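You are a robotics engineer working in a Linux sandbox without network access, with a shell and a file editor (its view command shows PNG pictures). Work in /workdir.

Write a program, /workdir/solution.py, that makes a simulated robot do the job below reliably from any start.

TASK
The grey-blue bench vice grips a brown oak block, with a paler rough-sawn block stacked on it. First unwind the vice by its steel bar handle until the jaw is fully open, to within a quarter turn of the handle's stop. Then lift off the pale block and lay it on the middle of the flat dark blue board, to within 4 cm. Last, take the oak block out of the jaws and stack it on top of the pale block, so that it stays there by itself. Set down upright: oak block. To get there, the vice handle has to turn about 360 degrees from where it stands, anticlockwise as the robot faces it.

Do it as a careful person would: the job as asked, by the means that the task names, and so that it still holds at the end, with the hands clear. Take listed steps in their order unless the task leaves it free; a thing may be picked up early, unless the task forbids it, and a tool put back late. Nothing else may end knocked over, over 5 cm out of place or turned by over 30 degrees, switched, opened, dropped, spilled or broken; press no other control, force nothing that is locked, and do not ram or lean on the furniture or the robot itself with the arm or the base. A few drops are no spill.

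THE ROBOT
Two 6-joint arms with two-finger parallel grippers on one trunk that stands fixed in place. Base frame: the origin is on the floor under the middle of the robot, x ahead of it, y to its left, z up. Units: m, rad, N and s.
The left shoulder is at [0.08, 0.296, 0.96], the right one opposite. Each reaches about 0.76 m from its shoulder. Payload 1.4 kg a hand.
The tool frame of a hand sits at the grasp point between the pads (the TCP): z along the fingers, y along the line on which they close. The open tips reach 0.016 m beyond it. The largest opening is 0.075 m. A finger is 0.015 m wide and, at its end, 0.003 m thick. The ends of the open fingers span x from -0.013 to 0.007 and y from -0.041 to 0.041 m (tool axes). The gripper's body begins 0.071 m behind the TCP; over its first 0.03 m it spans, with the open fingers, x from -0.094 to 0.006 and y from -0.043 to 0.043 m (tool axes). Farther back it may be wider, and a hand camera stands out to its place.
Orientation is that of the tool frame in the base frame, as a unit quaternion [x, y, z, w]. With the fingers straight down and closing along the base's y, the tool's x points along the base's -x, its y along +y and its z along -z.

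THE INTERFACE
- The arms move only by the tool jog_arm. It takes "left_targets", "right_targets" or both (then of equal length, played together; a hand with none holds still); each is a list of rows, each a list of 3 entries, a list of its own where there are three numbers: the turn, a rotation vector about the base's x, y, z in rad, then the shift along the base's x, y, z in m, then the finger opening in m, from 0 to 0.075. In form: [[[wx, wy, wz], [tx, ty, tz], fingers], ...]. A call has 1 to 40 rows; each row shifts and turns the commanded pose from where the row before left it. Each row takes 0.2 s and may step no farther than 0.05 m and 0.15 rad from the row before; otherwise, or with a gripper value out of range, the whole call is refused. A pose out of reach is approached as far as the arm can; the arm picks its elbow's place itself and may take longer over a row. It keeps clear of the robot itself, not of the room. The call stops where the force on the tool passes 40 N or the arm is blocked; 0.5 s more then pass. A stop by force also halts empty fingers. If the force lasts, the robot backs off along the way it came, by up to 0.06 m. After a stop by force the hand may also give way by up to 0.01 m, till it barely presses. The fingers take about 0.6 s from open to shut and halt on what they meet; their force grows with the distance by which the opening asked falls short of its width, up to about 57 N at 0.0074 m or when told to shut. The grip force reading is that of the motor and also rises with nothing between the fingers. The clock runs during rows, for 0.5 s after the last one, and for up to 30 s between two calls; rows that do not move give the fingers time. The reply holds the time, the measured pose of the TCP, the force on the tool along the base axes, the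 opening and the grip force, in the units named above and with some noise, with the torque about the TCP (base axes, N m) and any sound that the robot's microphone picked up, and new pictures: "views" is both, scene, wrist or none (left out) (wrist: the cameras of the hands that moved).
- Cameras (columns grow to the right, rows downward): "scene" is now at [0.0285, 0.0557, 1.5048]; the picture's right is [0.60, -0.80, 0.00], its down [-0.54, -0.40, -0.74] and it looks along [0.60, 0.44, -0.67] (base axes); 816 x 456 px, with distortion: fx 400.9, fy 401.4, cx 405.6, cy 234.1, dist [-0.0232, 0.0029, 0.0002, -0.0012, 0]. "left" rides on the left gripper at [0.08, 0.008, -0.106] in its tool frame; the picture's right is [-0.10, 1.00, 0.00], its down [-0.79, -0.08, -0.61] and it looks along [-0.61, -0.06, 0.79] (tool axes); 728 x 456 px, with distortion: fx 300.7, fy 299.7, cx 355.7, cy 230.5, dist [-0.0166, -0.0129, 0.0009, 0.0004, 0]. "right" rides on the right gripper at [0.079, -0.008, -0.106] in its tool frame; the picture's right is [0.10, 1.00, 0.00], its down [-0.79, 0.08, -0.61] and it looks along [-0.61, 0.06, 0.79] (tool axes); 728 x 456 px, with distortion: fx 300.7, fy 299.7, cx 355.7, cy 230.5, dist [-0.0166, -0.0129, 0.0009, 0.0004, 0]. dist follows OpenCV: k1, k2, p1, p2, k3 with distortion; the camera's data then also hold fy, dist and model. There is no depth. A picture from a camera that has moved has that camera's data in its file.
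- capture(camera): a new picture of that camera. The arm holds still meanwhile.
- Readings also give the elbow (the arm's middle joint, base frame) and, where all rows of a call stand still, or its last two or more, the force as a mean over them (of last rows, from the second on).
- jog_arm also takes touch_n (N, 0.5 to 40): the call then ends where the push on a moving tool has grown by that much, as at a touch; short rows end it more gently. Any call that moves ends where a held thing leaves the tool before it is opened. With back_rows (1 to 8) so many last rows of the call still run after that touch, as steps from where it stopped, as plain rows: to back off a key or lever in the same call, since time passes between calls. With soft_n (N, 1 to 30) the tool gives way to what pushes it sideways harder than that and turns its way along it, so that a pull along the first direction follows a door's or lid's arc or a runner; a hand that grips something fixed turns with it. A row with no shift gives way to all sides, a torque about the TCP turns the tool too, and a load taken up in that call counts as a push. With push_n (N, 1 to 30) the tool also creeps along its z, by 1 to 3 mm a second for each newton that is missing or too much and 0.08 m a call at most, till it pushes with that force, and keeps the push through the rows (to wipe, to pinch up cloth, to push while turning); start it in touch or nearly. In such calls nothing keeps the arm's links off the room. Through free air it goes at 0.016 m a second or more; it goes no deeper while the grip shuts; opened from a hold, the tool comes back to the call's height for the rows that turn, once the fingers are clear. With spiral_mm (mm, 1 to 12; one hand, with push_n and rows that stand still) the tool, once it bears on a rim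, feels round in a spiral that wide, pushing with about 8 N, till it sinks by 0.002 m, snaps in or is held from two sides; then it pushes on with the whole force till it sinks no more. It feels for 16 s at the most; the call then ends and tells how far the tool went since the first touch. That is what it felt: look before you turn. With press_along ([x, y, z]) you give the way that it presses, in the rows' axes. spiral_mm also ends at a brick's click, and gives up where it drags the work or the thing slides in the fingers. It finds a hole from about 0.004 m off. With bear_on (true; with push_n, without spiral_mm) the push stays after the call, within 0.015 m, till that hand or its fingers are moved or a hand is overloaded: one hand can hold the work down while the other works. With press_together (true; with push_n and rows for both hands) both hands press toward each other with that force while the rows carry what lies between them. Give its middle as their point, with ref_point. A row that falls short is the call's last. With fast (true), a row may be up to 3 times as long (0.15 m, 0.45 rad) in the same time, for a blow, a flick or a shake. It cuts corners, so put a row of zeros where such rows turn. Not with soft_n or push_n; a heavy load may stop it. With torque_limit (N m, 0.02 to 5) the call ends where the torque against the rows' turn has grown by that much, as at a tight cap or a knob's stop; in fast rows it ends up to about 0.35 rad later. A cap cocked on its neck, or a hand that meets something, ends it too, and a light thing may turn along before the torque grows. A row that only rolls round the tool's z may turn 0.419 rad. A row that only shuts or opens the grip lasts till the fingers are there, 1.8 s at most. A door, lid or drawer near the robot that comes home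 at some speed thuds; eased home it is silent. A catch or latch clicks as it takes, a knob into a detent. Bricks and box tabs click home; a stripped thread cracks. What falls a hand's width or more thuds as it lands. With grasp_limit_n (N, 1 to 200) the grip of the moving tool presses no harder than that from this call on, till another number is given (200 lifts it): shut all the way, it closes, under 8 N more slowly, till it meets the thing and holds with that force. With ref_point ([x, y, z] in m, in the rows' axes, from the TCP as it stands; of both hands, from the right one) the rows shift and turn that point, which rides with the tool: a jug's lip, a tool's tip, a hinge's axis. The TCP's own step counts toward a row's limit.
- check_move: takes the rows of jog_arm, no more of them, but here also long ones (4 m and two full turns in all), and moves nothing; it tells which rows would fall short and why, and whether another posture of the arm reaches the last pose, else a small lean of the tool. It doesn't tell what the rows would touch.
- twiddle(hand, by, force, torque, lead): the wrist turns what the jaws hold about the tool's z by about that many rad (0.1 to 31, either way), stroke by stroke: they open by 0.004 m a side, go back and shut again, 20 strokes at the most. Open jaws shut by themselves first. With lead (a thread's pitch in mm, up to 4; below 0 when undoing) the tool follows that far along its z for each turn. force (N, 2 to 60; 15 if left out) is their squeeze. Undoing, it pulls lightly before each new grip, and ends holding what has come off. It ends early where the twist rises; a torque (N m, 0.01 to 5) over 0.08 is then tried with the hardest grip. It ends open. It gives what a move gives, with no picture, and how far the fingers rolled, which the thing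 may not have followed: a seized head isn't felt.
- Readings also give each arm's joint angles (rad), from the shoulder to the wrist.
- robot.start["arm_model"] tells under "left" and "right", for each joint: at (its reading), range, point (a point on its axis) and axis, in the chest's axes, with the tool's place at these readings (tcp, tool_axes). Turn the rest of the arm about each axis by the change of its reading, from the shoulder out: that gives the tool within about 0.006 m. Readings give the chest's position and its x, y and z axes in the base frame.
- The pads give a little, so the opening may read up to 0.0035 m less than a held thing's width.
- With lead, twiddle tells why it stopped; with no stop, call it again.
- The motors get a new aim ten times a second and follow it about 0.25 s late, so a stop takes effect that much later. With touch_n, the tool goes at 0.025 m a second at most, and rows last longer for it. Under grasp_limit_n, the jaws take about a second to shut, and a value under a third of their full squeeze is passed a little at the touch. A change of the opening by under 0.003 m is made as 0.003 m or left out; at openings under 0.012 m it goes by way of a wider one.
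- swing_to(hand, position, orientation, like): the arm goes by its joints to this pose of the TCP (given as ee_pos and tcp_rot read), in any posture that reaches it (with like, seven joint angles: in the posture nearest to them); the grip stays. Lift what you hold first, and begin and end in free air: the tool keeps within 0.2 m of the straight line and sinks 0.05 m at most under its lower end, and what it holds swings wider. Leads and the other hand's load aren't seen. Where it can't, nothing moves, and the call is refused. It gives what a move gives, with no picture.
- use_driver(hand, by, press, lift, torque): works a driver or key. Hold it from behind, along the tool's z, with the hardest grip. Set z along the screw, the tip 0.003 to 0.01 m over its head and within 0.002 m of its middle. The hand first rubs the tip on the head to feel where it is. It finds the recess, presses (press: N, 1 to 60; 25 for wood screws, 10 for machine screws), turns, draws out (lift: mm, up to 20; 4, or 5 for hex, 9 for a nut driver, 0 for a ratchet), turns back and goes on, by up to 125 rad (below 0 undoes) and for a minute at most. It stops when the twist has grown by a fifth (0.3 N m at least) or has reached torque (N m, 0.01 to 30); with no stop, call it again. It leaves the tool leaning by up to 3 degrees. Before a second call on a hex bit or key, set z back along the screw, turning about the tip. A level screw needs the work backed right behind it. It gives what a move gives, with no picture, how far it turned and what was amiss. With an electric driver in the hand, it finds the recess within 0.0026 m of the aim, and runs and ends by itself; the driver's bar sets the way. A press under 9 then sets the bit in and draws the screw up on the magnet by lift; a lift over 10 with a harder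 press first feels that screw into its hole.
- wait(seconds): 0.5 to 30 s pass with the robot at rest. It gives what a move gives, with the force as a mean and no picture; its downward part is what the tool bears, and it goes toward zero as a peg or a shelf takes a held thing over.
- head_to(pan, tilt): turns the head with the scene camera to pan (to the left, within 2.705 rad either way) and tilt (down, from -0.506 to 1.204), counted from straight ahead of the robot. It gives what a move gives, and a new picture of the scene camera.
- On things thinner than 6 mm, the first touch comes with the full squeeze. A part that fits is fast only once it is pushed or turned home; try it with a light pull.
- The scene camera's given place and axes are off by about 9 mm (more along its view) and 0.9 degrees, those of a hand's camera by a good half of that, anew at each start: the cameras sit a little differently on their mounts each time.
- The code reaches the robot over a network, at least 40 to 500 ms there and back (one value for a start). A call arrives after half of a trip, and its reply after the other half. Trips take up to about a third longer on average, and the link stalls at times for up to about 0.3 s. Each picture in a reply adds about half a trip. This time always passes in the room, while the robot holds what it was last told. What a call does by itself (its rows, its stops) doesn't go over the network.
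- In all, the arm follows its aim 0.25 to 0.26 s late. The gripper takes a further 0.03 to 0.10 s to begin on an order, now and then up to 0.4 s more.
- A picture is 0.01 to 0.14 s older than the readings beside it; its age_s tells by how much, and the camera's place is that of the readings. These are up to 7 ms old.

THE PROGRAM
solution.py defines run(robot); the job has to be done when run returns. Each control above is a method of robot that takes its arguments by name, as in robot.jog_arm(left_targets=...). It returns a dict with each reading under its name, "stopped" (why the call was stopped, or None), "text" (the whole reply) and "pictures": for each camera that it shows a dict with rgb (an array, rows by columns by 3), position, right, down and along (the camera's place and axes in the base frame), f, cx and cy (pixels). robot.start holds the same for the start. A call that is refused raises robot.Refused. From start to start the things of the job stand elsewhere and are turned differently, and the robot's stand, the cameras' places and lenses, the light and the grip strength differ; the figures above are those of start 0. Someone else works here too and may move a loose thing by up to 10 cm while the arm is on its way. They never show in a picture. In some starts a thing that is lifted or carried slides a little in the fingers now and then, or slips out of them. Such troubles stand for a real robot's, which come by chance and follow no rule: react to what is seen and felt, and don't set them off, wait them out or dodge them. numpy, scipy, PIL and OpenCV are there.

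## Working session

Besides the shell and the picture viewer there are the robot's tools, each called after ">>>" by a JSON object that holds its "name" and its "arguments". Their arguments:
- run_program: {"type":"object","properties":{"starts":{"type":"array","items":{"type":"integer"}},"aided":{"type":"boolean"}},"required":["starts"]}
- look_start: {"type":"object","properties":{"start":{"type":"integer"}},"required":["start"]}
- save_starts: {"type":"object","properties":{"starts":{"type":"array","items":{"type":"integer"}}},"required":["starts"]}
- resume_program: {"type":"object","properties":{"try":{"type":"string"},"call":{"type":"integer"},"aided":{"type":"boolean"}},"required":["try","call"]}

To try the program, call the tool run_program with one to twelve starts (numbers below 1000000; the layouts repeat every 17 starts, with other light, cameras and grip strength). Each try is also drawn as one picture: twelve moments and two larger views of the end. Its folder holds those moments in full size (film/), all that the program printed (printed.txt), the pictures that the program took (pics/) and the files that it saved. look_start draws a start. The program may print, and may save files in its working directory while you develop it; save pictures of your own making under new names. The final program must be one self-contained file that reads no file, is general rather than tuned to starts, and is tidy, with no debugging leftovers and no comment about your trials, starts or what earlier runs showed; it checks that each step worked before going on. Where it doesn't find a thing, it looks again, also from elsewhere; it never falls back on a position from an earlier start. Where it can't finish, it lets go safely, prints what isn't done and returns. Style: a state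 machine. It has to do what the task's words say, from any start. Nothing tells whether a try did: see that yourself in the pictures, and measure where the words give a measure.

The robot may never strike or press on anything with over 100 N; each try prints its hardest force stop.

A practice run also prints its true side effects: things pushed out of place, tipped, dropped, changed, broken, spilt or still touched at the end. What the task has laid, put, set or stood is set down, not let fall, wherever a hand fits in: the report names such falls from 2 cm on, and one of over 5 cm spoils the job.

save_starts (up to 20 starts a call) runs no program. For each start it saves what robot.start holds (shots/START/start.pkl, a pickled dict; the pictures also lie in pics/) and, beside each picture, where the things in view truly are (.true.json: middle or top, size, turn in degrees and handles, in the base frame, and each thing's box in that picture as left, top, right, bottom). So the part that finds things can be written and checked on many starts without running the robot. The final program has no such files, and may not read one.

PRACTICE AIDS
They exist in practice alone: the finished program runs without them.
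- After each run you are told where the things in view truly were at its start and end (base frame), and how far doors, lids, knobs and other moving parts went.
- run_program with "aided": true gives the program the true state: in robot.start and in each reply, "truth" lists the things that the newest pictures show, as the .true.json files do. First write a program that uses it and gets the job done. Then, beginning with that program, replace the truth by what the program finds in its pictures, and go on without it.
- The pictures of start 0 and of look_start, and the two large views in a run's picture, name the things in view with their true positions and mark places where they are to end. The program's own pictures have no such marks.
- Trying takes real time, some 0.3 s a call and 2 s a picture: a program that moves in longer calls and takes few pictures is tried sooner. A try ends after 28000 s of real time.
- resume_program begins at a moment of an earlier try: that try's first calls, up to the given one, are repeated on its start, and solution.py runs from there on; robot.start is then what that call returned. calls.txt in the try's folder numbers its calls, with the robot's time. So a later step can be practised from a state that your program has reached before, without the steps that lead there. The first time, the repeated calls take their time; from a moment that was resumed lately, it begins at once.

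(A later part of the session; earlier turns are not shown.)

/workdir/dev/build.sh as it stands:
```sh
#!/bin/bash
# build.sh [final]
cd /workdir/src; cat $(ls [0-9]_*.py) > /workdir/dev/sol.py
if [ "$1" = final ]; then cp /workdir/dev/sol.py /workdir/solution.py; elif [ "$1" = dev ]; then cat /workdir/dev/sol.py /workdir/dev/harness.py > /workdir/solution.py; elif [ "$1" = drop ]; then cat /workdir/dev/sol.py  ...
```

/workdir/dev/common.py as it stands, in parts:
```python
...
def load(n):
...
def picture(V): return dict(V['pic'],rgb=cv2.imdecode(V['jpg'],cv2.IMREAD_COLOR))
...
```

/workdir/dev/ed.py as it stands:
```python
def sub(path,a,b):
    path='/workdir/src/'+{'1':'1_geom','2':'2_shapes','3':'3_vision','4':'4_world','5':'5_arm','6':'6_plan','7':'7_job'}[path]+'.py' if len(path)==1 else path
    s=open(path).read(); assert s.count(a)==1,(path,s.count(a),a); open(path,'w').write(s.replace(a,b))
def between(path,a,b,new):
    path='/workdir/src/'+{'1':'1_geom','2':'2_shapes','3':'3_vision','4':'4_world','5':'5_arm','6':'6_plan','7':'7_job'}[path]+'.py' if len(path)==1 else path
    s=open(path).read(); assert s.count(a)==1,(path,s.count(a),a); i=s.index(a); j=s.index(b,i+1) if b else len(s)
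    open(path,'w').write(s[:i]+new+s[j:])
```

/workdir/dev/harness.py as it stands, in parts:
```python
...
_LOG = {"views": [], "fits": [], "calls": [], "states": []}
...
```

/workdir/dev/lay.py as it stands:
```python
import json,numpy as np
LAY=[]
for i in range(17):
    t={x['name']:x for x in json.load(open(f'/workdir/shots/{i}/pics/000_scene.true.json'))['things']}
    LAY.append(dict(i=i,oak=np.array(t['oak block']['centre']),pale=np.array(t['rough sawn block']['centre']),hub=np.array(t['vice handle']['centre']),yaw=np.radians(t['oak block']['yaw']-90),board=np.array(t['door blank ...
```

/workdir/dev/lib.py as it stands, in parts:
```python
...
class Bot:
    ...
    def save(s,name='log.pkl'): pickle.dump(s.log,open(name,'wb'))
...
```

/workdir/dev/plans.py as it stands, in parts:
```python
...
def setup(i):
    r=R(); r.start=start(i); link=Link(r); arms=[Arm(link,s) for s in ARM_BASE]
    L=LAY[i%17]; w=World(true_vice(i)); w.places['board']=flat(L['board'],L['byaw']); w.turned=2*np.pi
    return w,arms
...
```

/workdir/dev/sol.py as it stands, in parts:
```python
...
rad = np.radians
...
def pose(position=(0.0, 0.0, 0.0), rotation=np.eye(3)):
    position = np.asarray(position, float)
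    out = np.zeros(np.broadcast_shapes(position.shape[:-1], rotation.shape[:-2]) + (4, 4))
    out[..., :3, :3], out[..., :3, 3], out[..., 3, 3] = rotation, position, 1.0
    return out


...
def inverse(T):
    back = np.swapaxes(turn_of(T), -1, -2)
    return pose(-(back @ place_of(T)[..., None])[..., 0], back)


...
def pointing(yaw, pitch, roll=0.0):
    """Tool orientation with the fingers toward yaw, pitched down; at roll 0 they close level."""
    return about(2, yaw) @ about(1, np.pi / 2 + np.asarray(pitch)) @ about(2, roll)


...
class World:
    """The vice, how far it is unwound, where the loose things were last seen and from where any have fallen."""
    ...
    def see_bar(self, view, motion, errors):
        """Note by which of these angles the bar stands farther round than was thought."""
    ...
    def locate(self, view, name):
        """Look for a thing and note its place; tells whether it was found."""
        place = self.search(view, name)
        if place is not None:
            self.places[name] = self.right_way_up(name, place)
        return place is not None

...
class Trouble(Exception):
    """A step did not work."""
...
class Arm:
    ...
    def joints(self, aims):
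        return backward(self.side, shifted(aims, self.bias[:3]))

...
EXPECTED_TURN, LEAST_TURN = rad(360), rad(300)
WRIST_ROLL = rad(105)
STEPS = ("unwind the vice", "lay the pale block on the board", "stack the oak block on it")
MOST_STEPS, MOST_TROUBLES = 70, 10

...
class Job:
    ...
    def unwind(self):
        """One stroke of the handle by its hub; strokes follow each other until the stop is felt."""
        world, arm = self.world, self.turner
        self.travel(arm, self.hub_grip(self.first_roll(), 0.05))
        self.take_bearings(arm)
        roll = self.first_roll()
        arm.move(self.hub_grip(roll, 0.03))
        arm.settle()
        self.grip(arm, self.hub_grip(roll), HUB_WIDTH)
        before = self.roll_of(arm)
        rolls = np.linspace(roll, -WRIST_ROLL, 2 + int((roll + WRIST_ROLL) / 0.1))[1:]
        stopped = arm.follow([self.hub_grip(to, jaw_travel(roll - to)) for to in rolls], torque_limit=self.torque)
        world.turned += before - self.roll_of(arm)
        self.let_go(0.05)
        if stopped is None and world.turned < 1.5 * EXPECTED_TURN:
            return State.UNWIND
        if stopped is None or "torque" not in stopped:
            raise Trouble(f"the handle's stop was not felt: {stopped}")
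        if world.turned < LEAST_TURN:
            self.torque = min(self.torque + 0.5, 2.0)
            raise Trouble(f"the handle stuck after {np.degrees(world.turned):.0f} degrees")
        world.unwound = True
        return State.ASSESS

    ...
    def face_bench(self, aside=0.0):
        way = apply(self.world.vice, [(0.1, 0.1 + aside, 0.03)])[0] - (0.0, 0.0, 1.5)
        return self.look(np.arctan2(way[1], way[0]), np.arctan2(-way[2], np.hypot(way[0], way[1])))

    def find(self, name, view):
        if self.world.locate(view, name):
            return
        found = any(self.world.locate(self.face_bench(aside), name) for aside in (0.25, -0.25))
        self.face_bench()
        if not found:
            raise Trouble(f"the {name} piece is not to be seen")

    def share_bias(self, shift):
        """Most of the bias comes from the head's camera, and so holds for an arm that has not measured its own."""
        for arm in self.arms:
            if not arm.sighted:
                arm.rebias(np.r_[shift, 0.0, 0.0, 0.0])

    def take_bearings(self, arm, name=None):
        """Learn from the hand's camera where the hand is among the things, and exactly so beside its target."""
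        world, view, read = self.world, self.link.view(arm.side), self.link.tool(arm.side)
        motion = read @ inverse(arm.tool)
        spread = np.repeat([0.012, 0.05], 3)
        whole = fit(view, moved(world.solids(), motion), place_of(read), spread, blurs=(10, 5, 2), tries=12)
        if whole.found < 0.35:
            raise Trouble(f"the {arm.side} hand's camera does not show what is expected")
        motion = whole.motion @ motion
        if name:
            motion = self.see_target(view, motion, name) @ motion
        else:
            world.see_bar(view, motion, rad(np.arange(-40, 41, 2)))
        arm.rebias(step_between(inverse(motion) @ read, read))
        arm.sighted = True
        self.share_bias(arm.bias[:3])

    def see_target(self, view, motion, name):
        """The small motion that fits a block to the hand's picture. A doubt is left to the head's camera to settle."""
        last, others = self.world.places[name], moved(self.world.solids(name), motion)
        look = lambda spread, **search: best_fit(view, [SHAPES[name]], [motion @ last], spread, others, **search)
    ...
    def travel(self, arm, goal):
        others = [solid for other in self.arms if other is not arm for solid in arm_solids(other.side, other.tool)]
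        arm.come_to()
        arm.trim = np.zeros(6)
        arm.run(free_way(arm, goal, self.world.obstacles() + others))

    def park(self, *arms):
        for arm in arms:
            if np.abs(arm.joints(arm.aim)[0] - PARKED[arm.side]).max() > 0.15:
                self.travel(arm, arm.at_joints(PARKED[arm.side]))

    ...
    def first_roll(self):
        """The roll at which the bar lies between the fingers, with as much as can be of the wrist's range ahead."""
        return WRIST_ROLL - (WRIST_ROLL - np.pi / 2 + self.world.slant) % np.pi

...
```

```bash
cd /workdir; cat src/3_vision.py; cat dev/harness.py
```

```text
# ---------------------------------------------------------------- seeing: models of the things are fitted to pictures

def ramp(value, zero, one):
    return np.clip((value - zero) / (one - zero), 0.0, 1.0)


COLOURS = ("blue", "navy", "oak", "pale", "wood", "steel", "black")
WAYS = 12


def edge_distances(image, clear):
    """How far (px) each pixel lies from a faint and from a strong edge, for each way that edges may face."""
    y, x = np.mgrid[-6:7, -6:7]
    sizes = []
    for angle in np.pi * np.arange(WAYS) / WAYS:
        across, along = x * np.cos(angle) + y * np.sin(angle), y * np.cos(angle) - x * np.sin(angle)
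        kernel = across * np.exp(-across ** 2 / 2 - along ** 2 / 14)
        sizes.append(cv2.magnitude(*cv2.split(cv2.filter2D(image, -1, kernel / kernel[across > 0].sum()))))
    top, facing = np.max(sizes, 0), np.pi * np.argmax(sizes, 0) / WAYS
    at, step = np.dstack(np.indices(top.shape)[::-1]), np.dstack([np.cos(facing), np.sin(facing)])
    beside = [cv2.remap(top, (at + sign * step).astype(np.float32), None, cv2.INTER_LINEAR) for sign in (1, -1)]
    crest = top * (top >= np.maximum(*beside)) * clear
    return [[cv2.distanceTransform(((crest < least) | (size < 0.85 * top)).astype(np.uint8), cv2.DIST_L2, 3)
             for size in sizes] for least in (0.04, 0.12)]


class View:
    """A picture, its camera and the parts of the robot (convex, by their corners) that hide things in it."""

    def __init__(self, picture, screens=(), correction=pose()):
        axes = np.column_stack([picture["right"], picture["down"], picture["along"]])
        self.frame = correction @ pose(picture["position"], Rotation.from_matrix(axes).as_matrix())
        self.focal = np.array([picture["f"], picture.get("fy", picture["f"])])
        self.centre = np.array([picture["cx"], picture["cy"]])
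        self.dist = np.asarray(picture.get("dist", np.zeros(5)), float)
        self.size = np.array(picture["rgb"].shape[1::-1])
        log = np.log(picture["rgb"].astype(np.float32) + 8.0)
        light, blue = log.mean(2), cv2.GaussianBlur(log[..., 2] - log[..., 0], (0, 0), 0.8)
        wood = (blue < np.median(blue)) & (light > np.median(light))
        self.image = np.dstack([light - np.median(light[wood]), blue - np.median(blue[wood])])
        self.layers = {}
        clear = np.ones(self.size[::-1], np.uint8)
        for corners in screens:
            corners = corners[self.ahead(corners)]
            if len(corners) > 2:
                cv2.fillConvexPoly(clear, cv2.convexHull(np.rint(self.pixels(corners)).astype(np.int32)), 0)
        wooden = (self.image[..., 1] < 0.2) & (self.image[..., 0] > -0.8)
        self.clear = np.pad((clear | cv2.erode(wooden.astype(np.uint8), np.ones((7, 7))))[4:-4, 4:-4], 4)

    @property
    def eye(self):
        return place_of(self.frame)

    def pixels(self, points):
        local = (points - self.eye) @ turn_of(self.frame)
        depth = np.maximum(local[..., 2], 1e-3)
        x, y = np.clip(local[..., 0] / depth, -1.7, 1.7), np.clip(local[..., 1] / depth, -1.3, 1.3)
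        k1, k2, p1, p2, k3 = self.dist
        r = x * x + y * y
        gain = 1 + r * (k1 + r * (k2 + r * k3))
        bent = [x * gain + 2 * p1 * x * y + p2 * (r + 2 * x * x), y * gain + p1 * (r + 2 * y * y) + 2 * p2 * x * y]
        return np.stack(bent, -1) * self.focal + self.centre

    def ahead(self, points):
        return (points - self.eye) @ self.frame[:3, 2] > 0.01

    def shows(self, points):
        return self.ahead(points) & (self.clear.ravel()[self.index(points)] > 0)

    def hidden(self, points, hulls):
        """Which points lie behind or within one of the convex hulls."""
        out = np.zeros(len(points), bool)
        for planes in hulls:
            start = planes[:, :3] @ self.eye + planes[:, 3]
            rate = (points - self.eye) @ planes[:, :3].T
            cross = -start / np.where(np.abs(rate) < 1e-9, 1e-9, rate)
            enter = np.where(rate < 0, cross, 0.0).max(1, initial=0.0)
            out |= enter < np.where(rate >= 0, cross, 1.0).min(1, initial=1.0)
        return out

    @cached_property
    def distances(self):
        return np.array(edge_distances(self.image, self.clear))

    @cached_property
    def likeness(self):
        light, blue = cv2.GaussianBlur(self.image, (0, 0), 1.0).transpose(2, 0, 1)
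        wood = ramp(blue, 0.35, 0.2)
        return [ramp(blue, 0.25, 0.55), ramp(blue, 0.3, 0.55) * ramp(light, -0.3, -0.6),
                wood * (0.5 + 0.5 * ramp(blue, 0.0, -0.15)),
                wood * ramp(blue, -0.3, -0.1) * (0.6 + 0.4 * ramp(light, -0.1, 0.25)), wood,
                ramp(blue, 0.1, 0.3), ramp(light, -0.4, -0.8) * ramp(blue, 0.1, 0.3)]

    def layer(self, blur):
        """At this blur, for each pixel: its nearness to edges facing each way, and its likeness to each colour."""
        if blur not in self.layers:
            near = np.maximum(1 - self.distances / (2.0 * blur + 1.0), 0).mean(0)
            edges = np.array([plane - 0.5 * cv2.blur(plane, (41, 41)) for plane in near])
            colours = np.array([cv2.GaussianBlur(plane, (0, 0), 0.6 * blur) for plane in self.likeness])
            edges[:, self.clear == 0], colours[:, self.clear == 0] = 0.1, 0.3
            self.layers[blur] = edges.reshape(WAYS, -1), colours.reshape(len(COLOURS), -1)
        return self.layers[blur]

    def index(self, points):
        at = np.clip(np.rint(self.pixels(points)), 0, self.size - 1).astype(int)
        return at[..., 1] * self.size[0] + at[..., 0]


def solid_edges(solid, eye):
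    """The edges of a solid that can show from the eye, as pairs of ends in its own frame."""
    eye, half, edges = apply(inverse(solid.frame), [eye])[0], solid.half, []
    if solid.wire:
        return list(zip(solid.wire, solid.wire[1:]))
    if solid.rod:
        toward = np.arctan2(eye[2], eye[1])
        graze = np.arccos(min(1.0, half[1] / np.hypot(eye[1], eye[2])))
        rim = lambda x, angle: np.array([x, half[1] * np.cos(angle), half[1] * np.sin(angle)])
        edges += [(rim(-half[0], angle), rim(half[0], angle)) for angle in (toward - graze, toward + graze)]
        for x in (-half[0], half[0]):
            arc = np.linspace(-np.pi, np.pi, 11) if eye[0] / x > 1 else np.linspace(-graze, graze, 6)
            edges += [(rim(x, toward + a), rim(x, toward + b)) for a, b in zip(arc, arc[1:])]
        return edges
    axes = np.eye(3)
    for along, first, second in product(range(3), (1, -1), (1, -1)):
        normals = np.array([first * axes[(along + 1) % 3], second * axes[(along + 2) % 3]])
        middle = normals.sum(0) * (half - solid.bevel)
        sight = unit((eye - middle) * (1 - axes[along]))
        facing = normals @ sight > 0.0
        if facing.any():
            outward = unit(normals.sum(0) if facing.all() else np.cross(axes[along], sight))
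            middle = middle + solid.bevel * outward * np.sign(outward @ normals.sum(0))
            reach = axes[along] * (half[along] - solid.bevel)
            edges.append((middle - reach, middle + reach))
    return edges


def edge_points(solid, view):
    """Points along those edges, closer on short ones so that these have their say, and the edges' directions."""
    points, ways = [np.zeros((0, 3))], [np.zeros((0, 3))]
    for ends in solid_edges(solid, view.eye):
        start, end = apply(solid.frame, ends)
        length = np.linalg.norm(end - start) * view.focal[0] / np.linalg.norm((start + end) / 2 - view.eye)
        count = int(np.clip(round(min(length / 2, 2 * np.sqrt(length))), 1, 50))
        points.append(start + (np.arange(count)[:, None] + 0.5) / count * (end - start))
        ways.append(np.tile(unit(end - start), (count, 1)))
    return np.concatenate(points), np.concatenate(ways)


def solid_faces(solid, eye):
    """Points on the faces of a solid that can show from the eye, in its own frame."""
    eye, half = apply(inverse(solid.frame), [eye])[0], solid.half
    if solid.wire:
        return 0.7 * np.array(solid.wire) + 0.3 * np.mean(solid.wire, 0)
    if solid.rod:
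        return np.linspace(-0.8, 0.8, 2 + int(half[0] / 0.008))[:, None] * half * (1, 0, 0)
    ticks = [np.linspace(-1, 1, 2 + min(8, int(size / 0.012))) * (size - 0.005) for size in half]
    points = [np.zeros((0, 3))]
    for axis, sign in product(range(3), (1, -1)):
        if sign * eye[axis] - half[axis] > 0.15 * np.linalg.norm(eye):
            points.append(np.array(list(product(*[[sign * half[k]] if k == axis else ticks[k] for k in range(3)]))))
    return np.concatenate(points)


class Template:
    """What some solids show in a view: points on their edges, and coloured points on their faces."""

    def __init__(self, view, solids, others=(), anywhere=False):
        self.view = view
        points, ways, spots, colours = [], [], [], []
        for solid in solids:
            hulls = [other.planes(-0.0015) for other in [*solids, *others] if other is not solid]
            shown = lambda at: (anywhere | view.shows(at)) & ~view.hidden(at, hulls)
            edge, way = edge_points(solid, view)
            face = apply(solid.frame, solid_faces(solid, view.eye))
            keep = shown(edge)
            points.append(edge[keep])
            ways.append(way[keep])
            spots.append(face[shown(face)])
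            colours.append(np.full(len(spots[-1]), COLOURS.index(solid.colour)))
        points, ways = np.concatenate(points), np.concatenate(ways)
        along = view.pixels(points + 0.001 * ways) - view.pixels(points)
        full = 0.001 * view.focal[0] / np.linalg.norm(points - view.eye, axis=1)
        broadside = np.linalg.norm(along, axis=1) > 0.25 * full
        self.points, self.along = points[broadside], unit(along[broadside])
        self.across = self.along[:, ::-1] * (1, -1)
        self.facing = np.rint(np.arctan2(self.across[:, 1], self.across[:, 0]) * WAYS / np.pi).astype(int) % WAYS
        self.spots, self.colours = np.concatenate(spots), np.concatenate(colours)

    @property
    def scant(self):
        return len(self.points) < 12 or len(self.spots) < 2

    def score(self, motions, blur, most=160):
        """How well the picture agrees (0 to 1) with the solids after each of these motions."""
        some = slice(None, None, 1 + len(self.points) // most)
        edge = self.view.layer(blur)[0][self.facing[some], self.view.index(apply(motions, self.points[some]))]
        return 0.7 * edge.mean(-1) + 0.3 * self.colour(motions, blur, most // 2)

    def colour(self, motions, blur, most):
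        few = slice(None, None, 1 + len(self.spots) // most)
        return self.view.layer(blur)[1][self.colours[few], self.view.index(apply(motions, self.spots[few]))].mean(-1)

    def offsets(self, reach):
        """For each edge point, how far across (px) the picture's edge lies, and how distinct that is."""
        steps = np.arange(-reach - 1, reach + 1.01, 0.5)
        grid = (self.view.pixels(self.points)[:, None, None] + steps[:, None, None] * self.across[:, None, None]
                + np.linspace(-3, 3, 5)[:, None] * self.along[:, None, None]).astype(np.float32)
        grid = grid.reshape(len(self.points), -1, 2)
        strip = cv2.remap(self.view.image, grid, None, cv2.INTER_LINEAR, borderMode=cv2.BORDER_REPLICATE)
        profile = strip.reshape(len(self.points), len(steps), 5, 2).mean(2)
        jump, steps = np.linalg.norm(profile[:, 3:] - profile[:, :-3], axis=-1), (steps[3:] + steps[:-3]) / 2
        peaks = (jump[:, 1:-1] >= jump[:, :-2]) & (jump[:, 1:-1] > jump[:, 2:])
        merit = peaks * jump[:, 1:-1] / (jump[:, 1:-1] + 0.15) * np.exp(-(steps[1:-1] / reach) ** 2)
        rows, best = np.arange(len(jump)), merit.argmax(1) + 1
        before, top, after = jump[rows, best - 1], jump[rows, best], jump[rows, best + 1]
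        offset = steps[best] + 0.25 * (before - after) / np.minimum(before - 2 * top + after, -1e-6)
        return np.clip(offset, -reach, reach), peaks.any(1) * ramp(top, 0.025, 0.12)


@dataclass
class Fit:
    """The motion that brings a model onto a picture, and how well its edges and its colours agree there."""
    motion: np.ndarray
    found: float = 0.0
    colour: float = 0.0
    edges: int = 0

    @property
    def merit(self):
        return self.found ** 2 * (0.3 + 0.7 * self.colour) * self.edges / (self.edges + 15)

    @property
    def plausible(self):
        return self.found > 0.55 and self.colour > 0.3 and self.edges >= 20


def roughly_align(template, pivot, spread, blurs, tries):
    """Motions within the spread (6 x 6, shift then turn) that suit the picture, from crowds that evolve apart."""
    random, crowds = np.random.default_rng(0), np.arange(tries)[:, None]
    states = 1.2 * random.normal(size=(tries, 800, 6))
    states[0, 0] = 0.0
    for blur in np.repeat(blurs, 5):
        motions = twist(states.reshape(-1, 6) @ spread.T, pivot)
        merit = template.score(motions, blur).reshape(tries, -1) - 0.003 * (states ** 2).sum(-1)
        elite = states[crowds, np.argsort(-merit)[:, :25]]
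        parent, first, second = elite[crowds, random.integers(25, size=(3, tries, 200))]
        share, noise = random.random((2, tries, 200, 1)), 0.03 * blur * random.normal(size=parent.shape)
        states = np.concatenate([elite, parent + 0.7 * share[0] * (first - second) + share[1] * noise], 1)
    return states[:, 0]


def polish(view, solids, pivot, spread, others, state):
    """Draw the solids' edges onto those of the picture, from a motion that is nearly right."""
    for reach in (4.0, 3.0, 2.5, 2.0, 2.0):
        motion = twist(spread @ state, pivot)
        template = Template(view, moved(solids, motion), others)
        if template.scant:
            return Fit(pose())
        offset, weight = template.offsets(reach)
        varied = twist((state + 0.01 * np.eye(6)) @ spread.T, pivot) @ inverse(motion)
        change = view.pixels(apply(varied, template.points)) - view.pixels(template.points)
        slope, step = (change * template.across).sum(-1).T / 0.01, np.zeros(6)
        for _ in range(6):
            trust = 0.5 * weight / (1 + ((offset - slope @ step) / (0.3 * reach)) ** 2) ** 2
            step = np.linalg.solve(slope.T * trust @ slope + np.eye(6), slope.T * trust @ offset - state)
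        state = state + step
    found = float(np.mean(weight * (np.abs(offset - slope @ step) < 1.2)))
    return Fit(twist(spread @ state, pivot), found, float(template.colour(pose(), 1, 400)), len(offset))


def fit(view, solids, pivot, spread, others=(), blurs=(4, 2, 1), tries=1):
    """Fit solids to a view as one rigid body that may shift, and turn about the pivot, by about spread."""
    spread, template = np.diag(spread) if np.ndim(spread) == 1 else spread, Template(view, solids, others)
    if template.scant:
        return Fit(pose())
    states = roughly_align(template, pivot, spread, blurs, tries)
    return max((polish(view, solids, pivot, spread, others, state) for state in states), key=lambda entry: entry.merit)


def likely_places(view, solids, spots, turns, count, spacing):
    """The poses, among these spots and orientations, at which the solids look most like the picture."""
    spots = spots[view.shows(spots)]
    if not len(spots):
        return []
    tiles = np.unique(np.floor(spots[:, :2] / 0.35), axis=0, return_inverse=True)[1].ravel()
    ranked = []
    for tile, turn in product(range(tiles.max() + 1), turns):
        near = spots[tiles == tile]
        template = Template(view, moved(solids, pose(near.mean(0), turn)), anywhere=True)
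        scores = template.score(pose(near - near.mean(0)), 3, 120)
        ranked += [(scores[k], pose(near[k], turn)) for k in np.argsort(-scores)[:12]]
    best = []
    for _, place in sorted(ranked, key=lambda entry: -entry[0]):
        alike = (np.linalg.norm(place_of(place - other)) < spacing
                 and np.abs(np.diag(turn_of(inverse(place) @ other))).min() > 0.93 for other in best)
        if len(best) < count and not any(alike):
            best.append(place)
    return best


def best_fit(view, solids, guesses, spread, others=(), **search):
    """Fit solids, given about their own origin, from each guessed pose: the best pose and its fit."""
    fits = [(guess, fit(view, moved(solids, guess), place_of(guess), spread, others, **search)) for guess in guesses]
    guess, best = max(fits, key=lambda entry: entry[1].merit, default=(pose(), Fit(pose())))
    return best.motion @ guess, best


def grid(*ticks):
    return np.stack(np.meshgrid(*ticks, indexing="ij"), -1).reshape(-1, len(ticks))


# ================================================================ dev harness (not part of the solution)
import pickle as _pk, sys as _sys, time as _time, traceback as _tb, copy as _copy
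np.set_printoptions(precision=4, suppress=True, linewidth=200)
_LOG = {"views": [], "fits": [], "calls": [], "states": []}
_TRUE = {}
_NAMES = {"rough sawn block": "pale", "oak block": "oak", "door blank offcut": "board", "vice handle": "handle"}
_JOB = []
def _truth(rep):
    for x in rep.get("truth") or []:
        if x["name"] in _NAMES: _TRUE[_NAMES[x["name"]]] = x
def _tline():
    o = []
    for n in ("pale", "oak", "board"):
        if n in _TRUE: t = _TRUE[n]; o.append(f"{n}{t['centre']}y{t['yaw']:.0f}t{t['tilt']}")
    if "handle" in _TRUE: o.append(f"h{_TRUE['handle']['now']}")
    return " ".join(o)
_call0 = Link.call
def _call(self, control, **a):
    rep = _call0(self, control, **a); _truth(rep)
    chain = "/".join(f.name for f in _tb.extract_stack()[:-1] if f.name not in ("run", "step", "_step", "follow", "<module>", "_run0", "_view", "_run_code", "_run_module_as_main"))
    chain = "/".join(chain.split("/")[-3:])
    s = f"  #{len(_LOG['calls'])+1} {control} {chain}"
    if control == "jog_arm":
        side = "left" if "left_targets" in a else "right"; arm = [x for x in _JOB[0].arms if x.side == side][0]
        e = step_between(arm.aim, arm.tool); r = self.readings
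        s += f" {side[0]} n={len(a[side+'_targets'])} t={r['time_s']} p={place_of(arm.tool)} e={(e[:3]*1000).round()} {np.degrees(e[3:]).round()} w={arm.width} g={r[side+'_grasp_force']} F={r[side+'_ft_force']} M={r[side+'_moment']} m={arm.joints(arm.aim)[1]*1000:.0f}"
        ex = [l for l in rep["text"].split("\n") if not l.startswith(("left_", "right_", "chest", "head", "time_s", "stops so far", "left joints", "right joints"))]
        if ex or rep["stopped"]: s += f"\n      !! {rep['stopped']} {ex}"
    print(s)
    _LOG["calls"].append((control, a, {k: v for k, v in rep.items() if k != "pictures"}))
    return rep
Link.call = _call
_view0 = Link.view
def _view(self, camera, picture=None):
    picture = picture or self.call("capture", camera=camera)["pictures"][camera]
    v = _view0(self, camera, picture); v.id = len(_LOG["views"]); j = _JOB[0]
    _LOG["views"].append(dict(camera=camera, fingers={s: f.__dict__ for s, f in self.fingers.items()}, pic={k: x for k, x in picture.items() if k != "rgb"}, jpg=cv2.imencode(".png", picture["rgb"])[1],
        readings={k: x for k, x in self.readings.items() if k != "pictures"}, truth=_copy.deepcopy(_TRUE), call=len(_LOG["calls"]), state=_LOG["states"][-1],
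        world=_copy.deepcopy(j.world.__dict__) if j.world else None, bias={a.side: a.bias.copy() for a in j.arms},
        move={k: (x.side if k == "arm" else _copy.deepcopy(x)) for k, x in j.move.__dict__.items()} if j.move else None))
    if _TRUE: print("      truth", _tline())
    return v
Link.view = _view
_fit0 = fit
def fit(view, solids, pivot, spread, others=(), blurs=(4, 2, 1), **kw):
    view.id = getattr(view, "id", len(_LOG["views"]))
    f = _fit0(view, solids, pivot, spread, others, blurs, **kw)
    who = [x.name for x in _tb.extract_stack()[:-1] if x.name not in ("best_fit", "sight", "<listcomp>", "<genexpr>")][-1]
    T = f.motion @ solids[0].frame; view.id = getattr(view, 'id', len(_LOG['views'])); s = f"      fit v{view.id} {who} "
    if len(solids) == 1:
        n = {"navy": "board"}.get(solids[0].colour, solids[0].colour)
        s += f"{n} {place_of(T)} y{np.degrees(heading(T)):.1f} t{np.degrees(tilt(T)):.1f}"
        if n in _TRUE: s += f" -true={((place_of(T) - _TRUE[n]['centre']) * 1000).round()}"
    d = np.r_[apply(f.motion, [pivot])[0] - pivot, spin_between(pose(), f.motion)]
    print(s + f" moved={(d[:3]*1000).round()} {np.degrees(d[3:]).round(1)} found={f.found:.2f} col={f.colour:.2f} n={f.edges} merit={f.merit:.2f}")
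    _LOG["fits"].append(dict(view=view.id, who=who, solids=[x.__dict__ for x in solids], pivot=pivot, spread=spread, others=[x.__dict__ for x in others], blurs=blurs, result=f.__dict__))
    return f
_step0 = Job.step
def _step(self, state):
    if not _JOB: _JOB.append(self)
    _LOG["states"].append(state.name); t = _time.process_time()
    print("==", state.name)
    nxt = _step0(self, state); w = self.world
    if w: print(f"   -> {nxt.name} cpu={_time.process_time()-t:.1f} turned={np.degrees(w.turned):.0f} slant={np.degrees(w.slant):.0f}", " ".join(f"{a.side[0]}bias={(a.bias[:3]*1000).round()}{np.degrees(a.bias[3:]).round(1)}" for a in self.arms))
    if nxt is State.PICK:
        m = self.move; g = m.held
        print(f"   MOVE {m.name} {m.arm.side} {m.purpose} d={-g[0,3]:.3f} h={g[2,3]:.3f} pitch={np.degrees(np.arcsin(-g[2,2])):.0f} goal={place_of(m.goal)} y{np.degrees(heading(m.goal)):.0f}")
    return nxt
Job.step = _step
_run0 = run
def run(robot):
    _truth(robot.start); _JOB.clear(); _TRUE.clear(); _truth(robot.start)
    for v in _LOG.values(): v.clear()
    try: _run0(robot)
    except Exception: _tb.print_exc(file=_sys.stdout)
    finally:
        _pk.dump(_LOG, open("log.pkl", "wb"))
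        print(" " * 2600, "STATES", " ".join(s[:3] for s in _LOG["states"]), "| troubles:", [t[:60] for t in _JOB[0].troubles[:5]], len(_JOB[0].troubles), "| done:", _JOB[0].steps_done)
```

View /workdir/runs/016_start75/film.png

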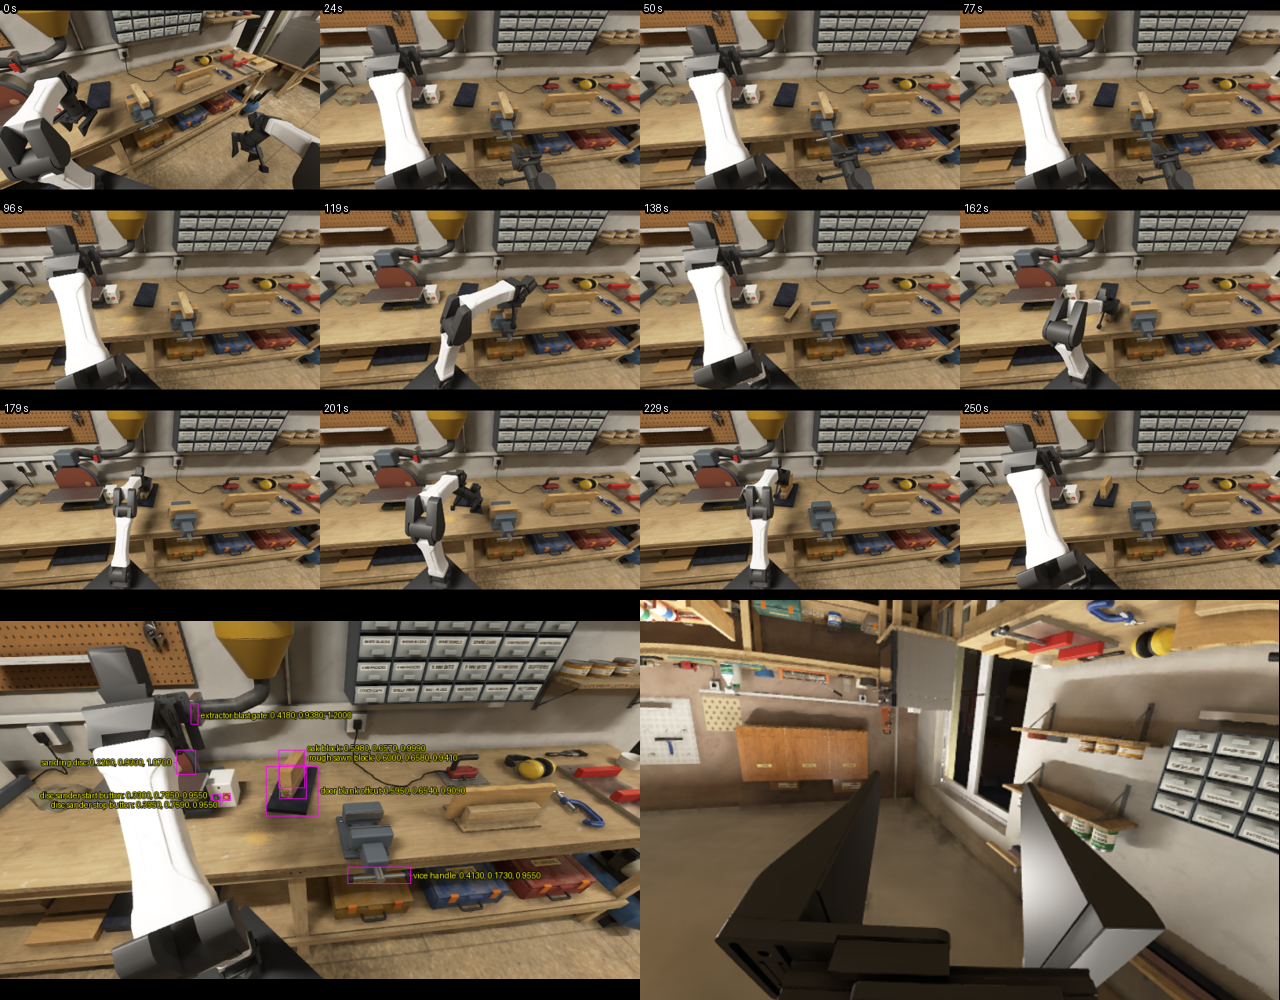

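```bash
cd /workdir; for s in 70 71 72 73 75 76; do echo "-- $s"; grep -A14 INJECT runs/016_start$s/printed.txt | grep -E "INJECT|truth" | head -2| cut -c1-150; done; python - <<'E'
import sys; sys.path.insert(0,'/workdir/dev')
from common import *
L=load('16_75'); ims=[]
for k,V in enumerate(L['views']):
    if V['camera']!='scene' and V['state']=='PICK' and V['move']['name']=='pale':
        print(k,V['truth']['pale']); ims.append(picture(V)['rgb'])
L=load('16_76')
for k,V in enumerate(L['views']):
    if V['camera']!='scene' and V['state']=='PICK' and V['move']['name']=='pale':
        print(k,V['truth']['pale']['tilt']); ims.append(picture(V)['rgb'])
from PIL import Image
ims=[cv2.resize(i[20:340,200:520],None,fx=2,fy=2,interpolation=cv2.INTER_CUBIC) for i in ims[:4]]
Image.fromarray(np.vstack([np.hstack(ims[:2]),np.hstack(ims[2:4])])).save('/tmp/pale.png')
E
```

```text
-- 70
   INJECT ('pale', 'aside') at 6/25 block at [0.5444 0.1924 1.0661]
      truth pale[0.542, 0.195, 1.052]y143t0 oak[0.594, 0.142, 0.995]y134t0 board[0.626, 0.433, 0.909]y96t0 h1.5
-- 71
   INJECT ('pale', 'aside') at 6/26 block at [0.7059 0.0957 1.0809]
      truth pale[0.687, 0.124, 1.052]y124t0 oak[0.736, 0.072, 0.995]y135t0 board[0.669, 0.406, 0.909]y-163t0 h1.7
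-- 72
   INJECT ('pale', 'aside') at 6/24 block at [0.6739 0.0324 1.0838]
      truth pale[0.667, 0.026, 1.051]y129t17 oak[0.736, 0.001, 0.995]y135t0 board[0.729, 0.268, 0.909]y6t0 h1.0
-- 73
   INJECT ('pale', 'aside') at 2/22 block at [0.5832 0.1762 1.0944]
      truth pale[0.609, 0.184, 1.048]y125t16 oak[0.595, 0.142, 0.995]y135t0 board[0.701, 0.49, 0.909]y149t0 h2.8
-- 75
   INJECT ('pale', 'lay') at 12/33 block at [0.5468 0.4077 1.0751]
      truth pale[0.467, 0.472, 0.922]y-76t180 oak[0.524, 0.283, 0.995]y136t0 board[0.595, 0.654, 0.909]y32t0 h1.9
-- 76
   INJECT ('pale', 'aside') at 11/22 block at [0.5725 0.2483 1.0811]
      truth pale[0.571, 0.246, 0.922]y129t0 oak[0.666, 0.142, 0.995]y135t0 board[0.658, 0.511, 0.909]y123t0 h5.0
6 {'name': 'rough sawn block', 'centre': [0.523, 0.283, 1.052], 'size': [0.045, 0.18, 0.045], 'yaw': 135.0, 'tilt': 0, 'foot_top_z': [1.03, 1.075]}
8 {'name': 'rough sawn block', 'centre': [0.467, 0.472, 0.922], 'size': [0.045, 0.18, 0.045], 'yaw': -76.0, 'tilt': 180, 'foot_top_z': [0.9, 0.945]}
6 0
8 0
```

View /tmp/pale.png

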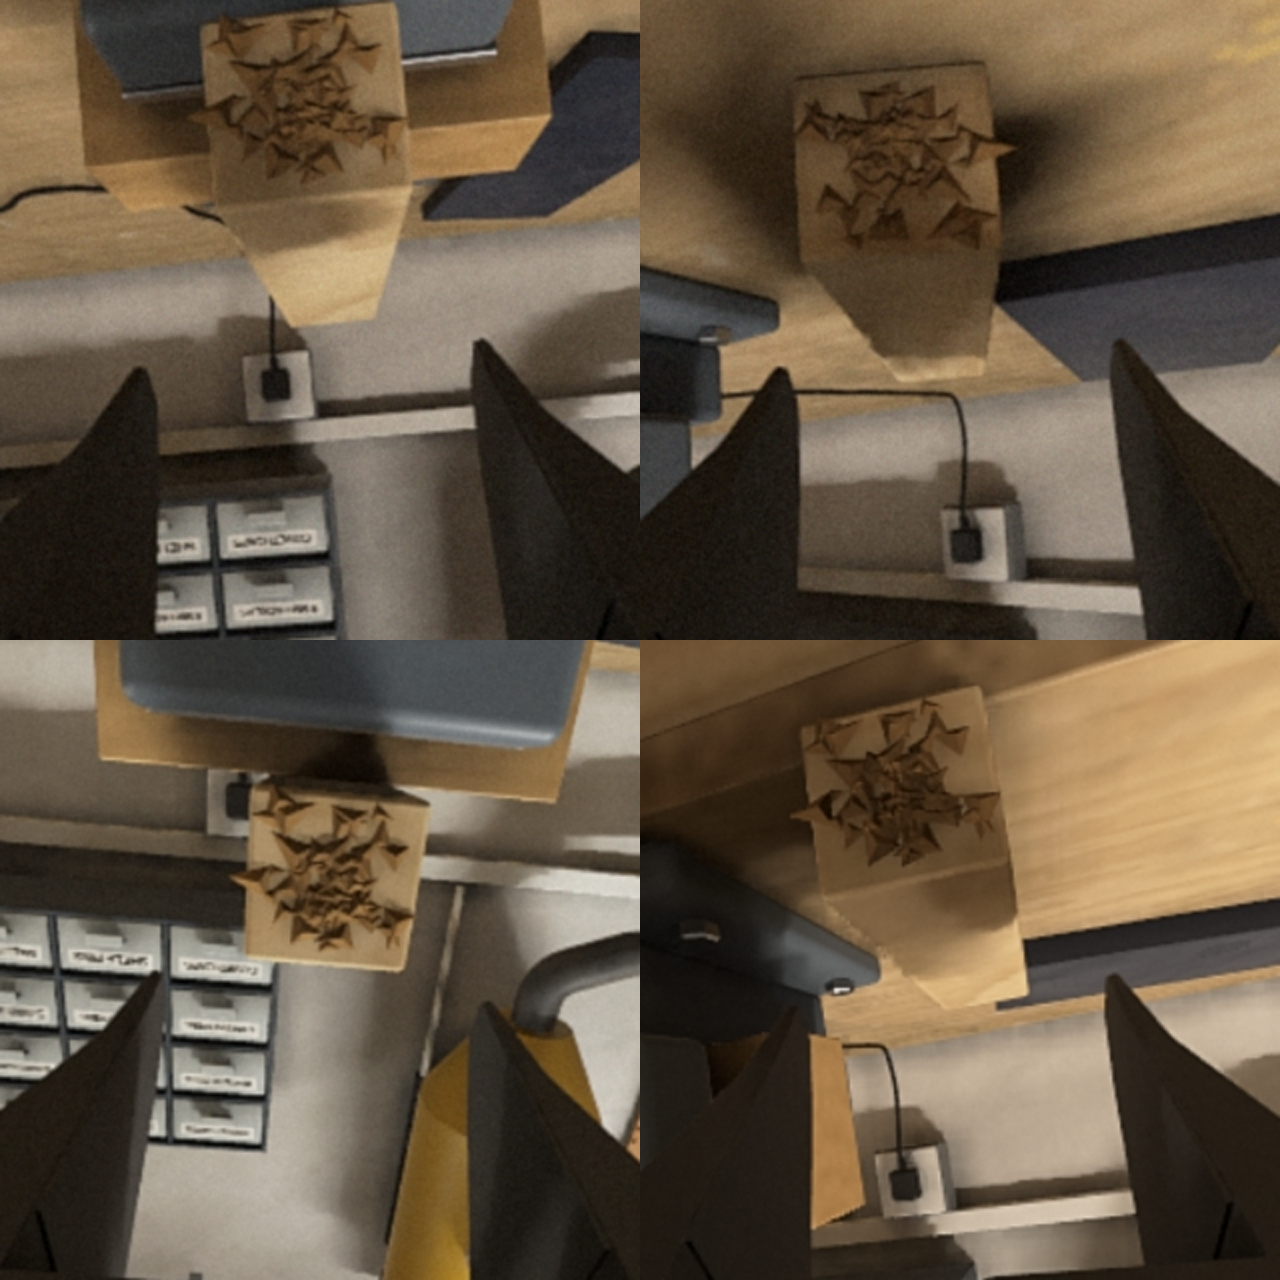

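```bash
cd /workdir; python - <<'E'
import sys; sys.path.insert(0,'/workdir/dev')
from ed import *
sub('7','''        self.take_bearings(arm)
        roll = self.first_roll()''','''        self.take_bearings(arm, "handle")
        roll = self.first_roll()''')
between('7','    def find(self, name, view):','    def share_bias','''    def look_by_hand(self):
        lookout = self.world.vice @ LOOKOUT
        arm = max(self.arms, key=lambda arm: arm.joints(lookout)[1])
        self.travel(arm, lookout)
        view = self.take_bearings(arm)
        self.park(arm)
        return view

    def find(self, name, view):
        """Look for a thing again now that the others are known, then with the head turned, then from a hand."""
        if self.world.locate(view, name):
            return
        found = any(self.world.locate(self.face_bench(aside), name) for aside in (0.25, -0.25))
        self.face_bench()
        if not found and not self.world.locate(self.look_by_hand(), name):
            raise Trouble(f"the {name} piece is not to be seen")

''')
sub('7','''    def take_bearings(self, arm, name=None):
        """Learn from the hand's camera where the hand is among the things, and exactly so beside its target."""
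''','''    def take_bearings(self, arm, target=None):
        """Learn from the hand's camera where the hand is among the things, and exactly so beside its target.

        Returns the view, with its camera put right.
        """
''')
sub('7','''        if name:
            motion = self.see_target(view, motion, name) @ motion
        else:
            world.see_bar(view, motion, rad(np.arange(-40, 41, 2)))
''','''        if target == "handle":
            world.see_bar(view, motion, rad(np.arange(-40, 41, 2)))
        elif target:
            motion = self.see_target(view, motion, target) @ motion
''')
sub('7','''        self.share_bias(arm.bias[:3])

''','''        self.share_bias(arm.bias[:3])
        view.frame = inverse(motion) @ view.frame
        return view

''')
sub('7','WRIST_ROLL = rad(105)\n','WRIST_ROLL = rad(105)\nLOOKOUT = pose((-0.08, 0.15, 0.27), pointing(0.0, rad(5)))\n')
E
cat > dev/blind.py <<'E'


# ================================================================ dev only: the head camera is made to miss one thing
_locate0 = World.locate
def _locate(self, view, name):
    n = _LOG["states"].count("ASSESS")
    if view.size[0] > 800 and _LOG["states"][-1] == "ASSESS" and {1: "board", 2: "pale", 3: "oak"}.get(n) == name:
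        self.places.pop(name, None) if name != "oak" else None
        return False
    return _locate0(self, view, name)
World.locate = _locate
E
bash dev/build.sh; cat dev/sol.py dev/harness.py dev/blind.py > solution.py; python - <<'E'
import sys; sys.path.insert(0,'/workdir/dev')
from plans import *
for i in range(17):
    w,arms=setup(i); lo=w.vice@LOOKOUT
    print(i,[round(float(a.joints(lo)[1])*1000) for a in arms],end=' | ')
E
```

```text
0 [3, 51] | 1 [2, 61] | 2 [2, 61] | 3 [4, 23] | 4 [-73, 55] | 5 [2, 61] | 6 [131, -7] | 7 [43, -18] | 8 [16, 25] | 9 [43, -18] | 10 [1, 66] | 11 [16, 25] | 12 [15, -2] | 13 [58, -42] | 14 [25, 11] | 15 [-73, 55] | 16 [25, 11] | 
```

>>> {"name": "run_program", "arguments": {"starts": [77,78,83], "aided": true}}

```text
start 77: the program ran to its end; ended at 342 s after 80 calls; force stops 0; side effects: none; picture: runs/017_start77/film.png
truly, at the start (base frame, m): vice handle middle [0.419, 0.179, 0.955], turned to 360.2 degrees (shut 0.0, open 2000.0); rough sawn block middle [0.523, 0.283, 1.052], turned 135.0 degrees; door blank offcut middle [0.648, 0.615, 0.909], turned -64.0 degrees; oak block middle [0.524, 0.284, 0.995], turned 135.0 degrees; disc sander stop button middle [0.355, 0.759, 0.955], slid to -0.0 (shut 0.0, open 0.003); vice jaw middle [0.476, 0.235, 0.975], slid to 0.009 (shut 0.0, open 0.05); disc sander start button middle [0.33, 0.785, 0.955], slid to -0.0 (shut 0.0, open 0.003)
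truly, at the end (base frame, m): vice handle middle [0.413, 0.173, 0.955], turned to 2.4 degrees (shut 0.0, open 2000.0); rough sawn block middle [0.523, 0.283, 1.052], turned 135.0 degrees; door blank offcut middle [0.648, 0.615, 0.909], turned -64.0 degrees; oak block middle [0.524, 0.284, 0.995], turned 135.0 degrees; disc sander stop button middle [0.355, 0.759, 0.955], slid to -0.0 (shut 0.0, open 0.003); disc sander start button middle [0.33, 0.785, 0.955], slid to -0.0 (shut 0.0, open 0.003); sanding disc middle [0.226, 0.933, 1.07], turned to 0.0 degrees (shut 0.0, open 360.0); extractor blast gate middle [0.418, 0.938, 1.2], slid to 0.0 (shut 0.0, open 0.085)
truly, parts that move: vice handle turns from 0 (shut) to 2000 (open) degrees: 360.2 at the start, -0 to 360.2 on the way, 2.4 at the end; disc sander stop button slides from 0 (shut) to 3 (open) mm: -0 at the start, -0 to -0 on the way, -0 at the end; vice jaw slides from 0 (shut) to 50 (open) mm: 9 at the start, 0 to 9 on the way, 0.1 at the end; disc sander start button slides from 0 (shut) to 3 (open) mm: -0 at the start, -0 to -0 on the way, -0 at the end; sanding disc turns from 0 (shut) to 360 (open) degrees: 0 at the start, 0 to 0 on the way, 0 at the end; extractor blast gate slides from 0 (shut) to 85 (open) mm: 0 at the start, 0 to 0 on the way, 0 at the end; chip extractor start button slides from 0 (shut) to 3 (open) mm: -0 at the start, -0 to -0 on the way, -0 at the end; chip extractor stop button slides from 0 (shut) to 3 (open) mm: -0 at the start, -0 to -0 on the way, -0 at the end
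                                                                                                                                                                                                                                                                                                                                                                                                                                                                                                                                                                                                                                                                                                                                                                                                                                                                                                                                                                                                                                                                                                                                                                                                                                                                                                                                                                                                                                                                                                                                                                                                                                                                                                                                                                                                                                                                                                                                                                                                                                                                                                                                                                                    STATES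 SUR UNW UNW UNW ASS REC ASS REC ASS REC ASS PIC REC ASS PIC REC ASS PIC REC ASS PIC REC ASS PIC REC ASS PIC REC ASS PIC GIV | troubles: ['the board piece is not to be seen', "the left hand's camera does not show what is expected", 'the oak piece is not to be seen', "the left hand's camera does not show what is expected", "the left hand's camera does not show what is expected"] 10 | done: 1

start 78: the program ran to its end; ended at 327 s after 137 calls; force stops 0; side effects: none; picture: runs/017_start78/film.png
truly, at the start (base frame, m): vice handle middle [0.561, -0.033, 0.955], turned to 360.2 degrees (shut 0.0, open 2000.0); rough sawn block middle [0.665, 0.071, 1.052], turned 135.0 degrees; door blank offcut middle [0.73, 0.411, 0.909], turned 13.0 degrees; oak block middle [0.666, 0.072, 0.995], turned 135.0 degrees; disc sander stop button middle [0.496, 0.547, 0.955], slid to -0.0 (shut 0.0, open 0.003); disc sander start button middle [0.471, 0.573, 0.955], slid to -0.0 (shut 0.0, open 0.003); vice jaw middle [0.617, 0.023, 0.975], slid to 0.009 (shut 0.0, open 0.05)
truly, at the end (base frame, m): vice handle middle [0.554, -0.04, 0.955], turned to 0.6 degrees (shut 0.0, open 2000.0); rough sawn block middle [0.731, 0.415, 0.941], turned 97.0 degrees; door blank offcut middle [0.73, 0.411, 0.909], turned 13.0 degrees; oak block middle [0.736, 0.417, 0.999], turned -173.0 degrees; sanding disc middle [0.367, 0.721, 1.07], turned to 0.0 degrees (shut 0.0, open 360.0); extractor blast gate middle [0.559, 0.726, 1.2], slid to 0.0 (shut 0.0, open 0.085); disc sander start button middle [0.471, 0.573, 0.955], slid to -0.0 (shut 0.0, open 0.003); disc sander stop button middle [0.496, 0.547, 0.955], slid to -0.0 (shut 0.0, open 0.003)
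truly, parts that move: vice handle turns from 0 (shut) to 2000 (open) degrees: 360.2 at the start, -0 to 360.2 on the way, 0.6 at the end; disc sander stop button slides from 0 (shut) to 3 (open) mm: -0 at the start, -0 to -0 on the way, -0 at the end; disc sander start button slides from 0 (shut) to 3 (open) mm: -0 at the start, -0 to -0 on the way, -0 at the end; vice jaw slides from 0 (shut) to 50 (open) mm: 9 at the start, -0 to 9 on the way, 0 at the end; sanding disc turns from 0 (shut) to 360 (open) degrees: 0 at the start, 0 to 0 on the way, 0 at the end; extractor blast gate slides from 0 (shut) to 85 (open) mm: 0 at the start, 0 to 0 on the way, 0 at the end; hinge cup mark slides from 0 (shut) to 12 (open) mm: 0 at the start, 0 to 0 on the way, 0 at the end; cover caps drawer slides from 0 (shut) to 130 (open) mm: -0 at the start, -0 to -0 on the way, -0 at the end
                                                                                                                                                                                                                                                                                                                                                                                                                                                                                                                                                                                                                                                                                                                                                                                                                                                                                                                                                                                                                                                                                                                                                                                                                                                                                                                                                                                                                                                                                                                                                                      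                                                                                                                                                                                                                                                                                                                                                                                                                                                                                                                                                                                                                                                                                                                    STATES SUR UNW UNW UNW ASS REC ASS REC ASS REC ASS PIC CAR PLA ASS PIC CAR PLA ASS PIC CAR PLA ASS | troubles: ["the right hand's camera does not show what is expected", "the right hand's camera does not show what is expected", "the right hand's camera does not show what is expected"] 3 | done: 2

start 83: the program ran to its end; ended at 326 s after 131 calls; force stops 0; side effects: none; picture: runs/017_start83/film.png
truly, at the start (base frame, m): vice handle middle [0.631, -0.104, 0.955], turned to 360.2 degrees (shut 0.0, open 2000.0); rough sawn block middle [0.736, 0.0, 1.052], turned 135.0 degrees; door blank offcut middle [0.749, 0.319, 0.909], turned 115.0 degrees; oak block middle [0.736, 0.001, 0.995], turned 135.0 degrees; disc sander start button middle [0.542, 0.502, 0.955], slid to -0.0 (shut 0.0, open 0.003); disc sander stop button middle [0.567, 0.477, 0.955], slid to -0.0 (shut 0.0, open 0.003); vice jaw middle [0.688, -0.048, 0.975], slid to 0.009 (shut 0.0, open 0.05); hinge cup mark middle [0.712, 0.302, 0.918], slid to 0.0 (shut 0.0, open 0.012)
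truly, at the end (base frame, m): vice handle middle [0.625, -0.11, 0.955], turned to 2.1 degrees (shut 0.0, open 2000.0); rough sawn block middle [0.755, 0.319, 0.941], turned 94.0 degrees; door blank offcut middle [0.749, 0.319, 0.909], turned 115.0 degrees; oak block middle [0.758, 0.321, 0.999], turned -178.0 degrees; sanding disc middle [0.438, 0.65, 1.07], turned to 0.0 degrees (shut 0.0, open 360.0); extractor blast gate middle [0.63, 0.655, 1.2], slid to 0.0 (shut 0.0, open 0.085); disc sander start button middle [0.542, 0.502, 0.955], slid to -0.0 (shut 0.0, open 0.003)
truly, parts that move: vice handle turns from 0 (shut) to 2000 (open) degrees: 360.2 at the start, -0 to 360.2 on the way, 2.1 at the end; disc sander start button slides from 0 (shut) to 3 (open) mm: -0 at the start, -0 to -0 on the way, -0 at the end; disc sander stop button slides from 0 (shut) to 3 (open) mm: -0 at the start, -0 to -0 on the way, -0 at the end; vice jaw slides from 0 (shut) to 50 (open) mm: 9 at the start, 0 to 9 on the way, 0.1 at the end; hinge cup mark slides from 0 (shut) to 12 (open) mm: 0 at the start, 0 to 0 on the way, 0 at the end; sanding disc turns from 0 (shut) to 360 (open) degrees: 0 at the start, 0 to 0 on the way, 0 at the end; extractor blast gate slides from 0 (shut) to 85 (open) mm: 0 at the start, 0 to 0 on the way, 0 at the end
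                                                                                                                                                                                                                                                                                                                                                                                                                                                                                                                                                                                                                                                                                                                                                                                                                                                                                                                                                                                                                                                                                                                                                                                                                                                                                                                                                                                                                                                                                                                                                                                                                                                                                                                                                                                                                                                                                                                                                                                                                                                                                                                                                                                                                                                                                          STATES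 SUR UNW UNW UNW ASS REC ASS REC ASS REC ASS PIC CAR PLA ASS PIC CAR PLA ASS PIC CAR PLA ASS | troubles: ["the right hand's camera does not show what is expected", "the right hand's camera does not show what is expected", "the right hand's camera does not show what is expected"] 3 | done: 2
```

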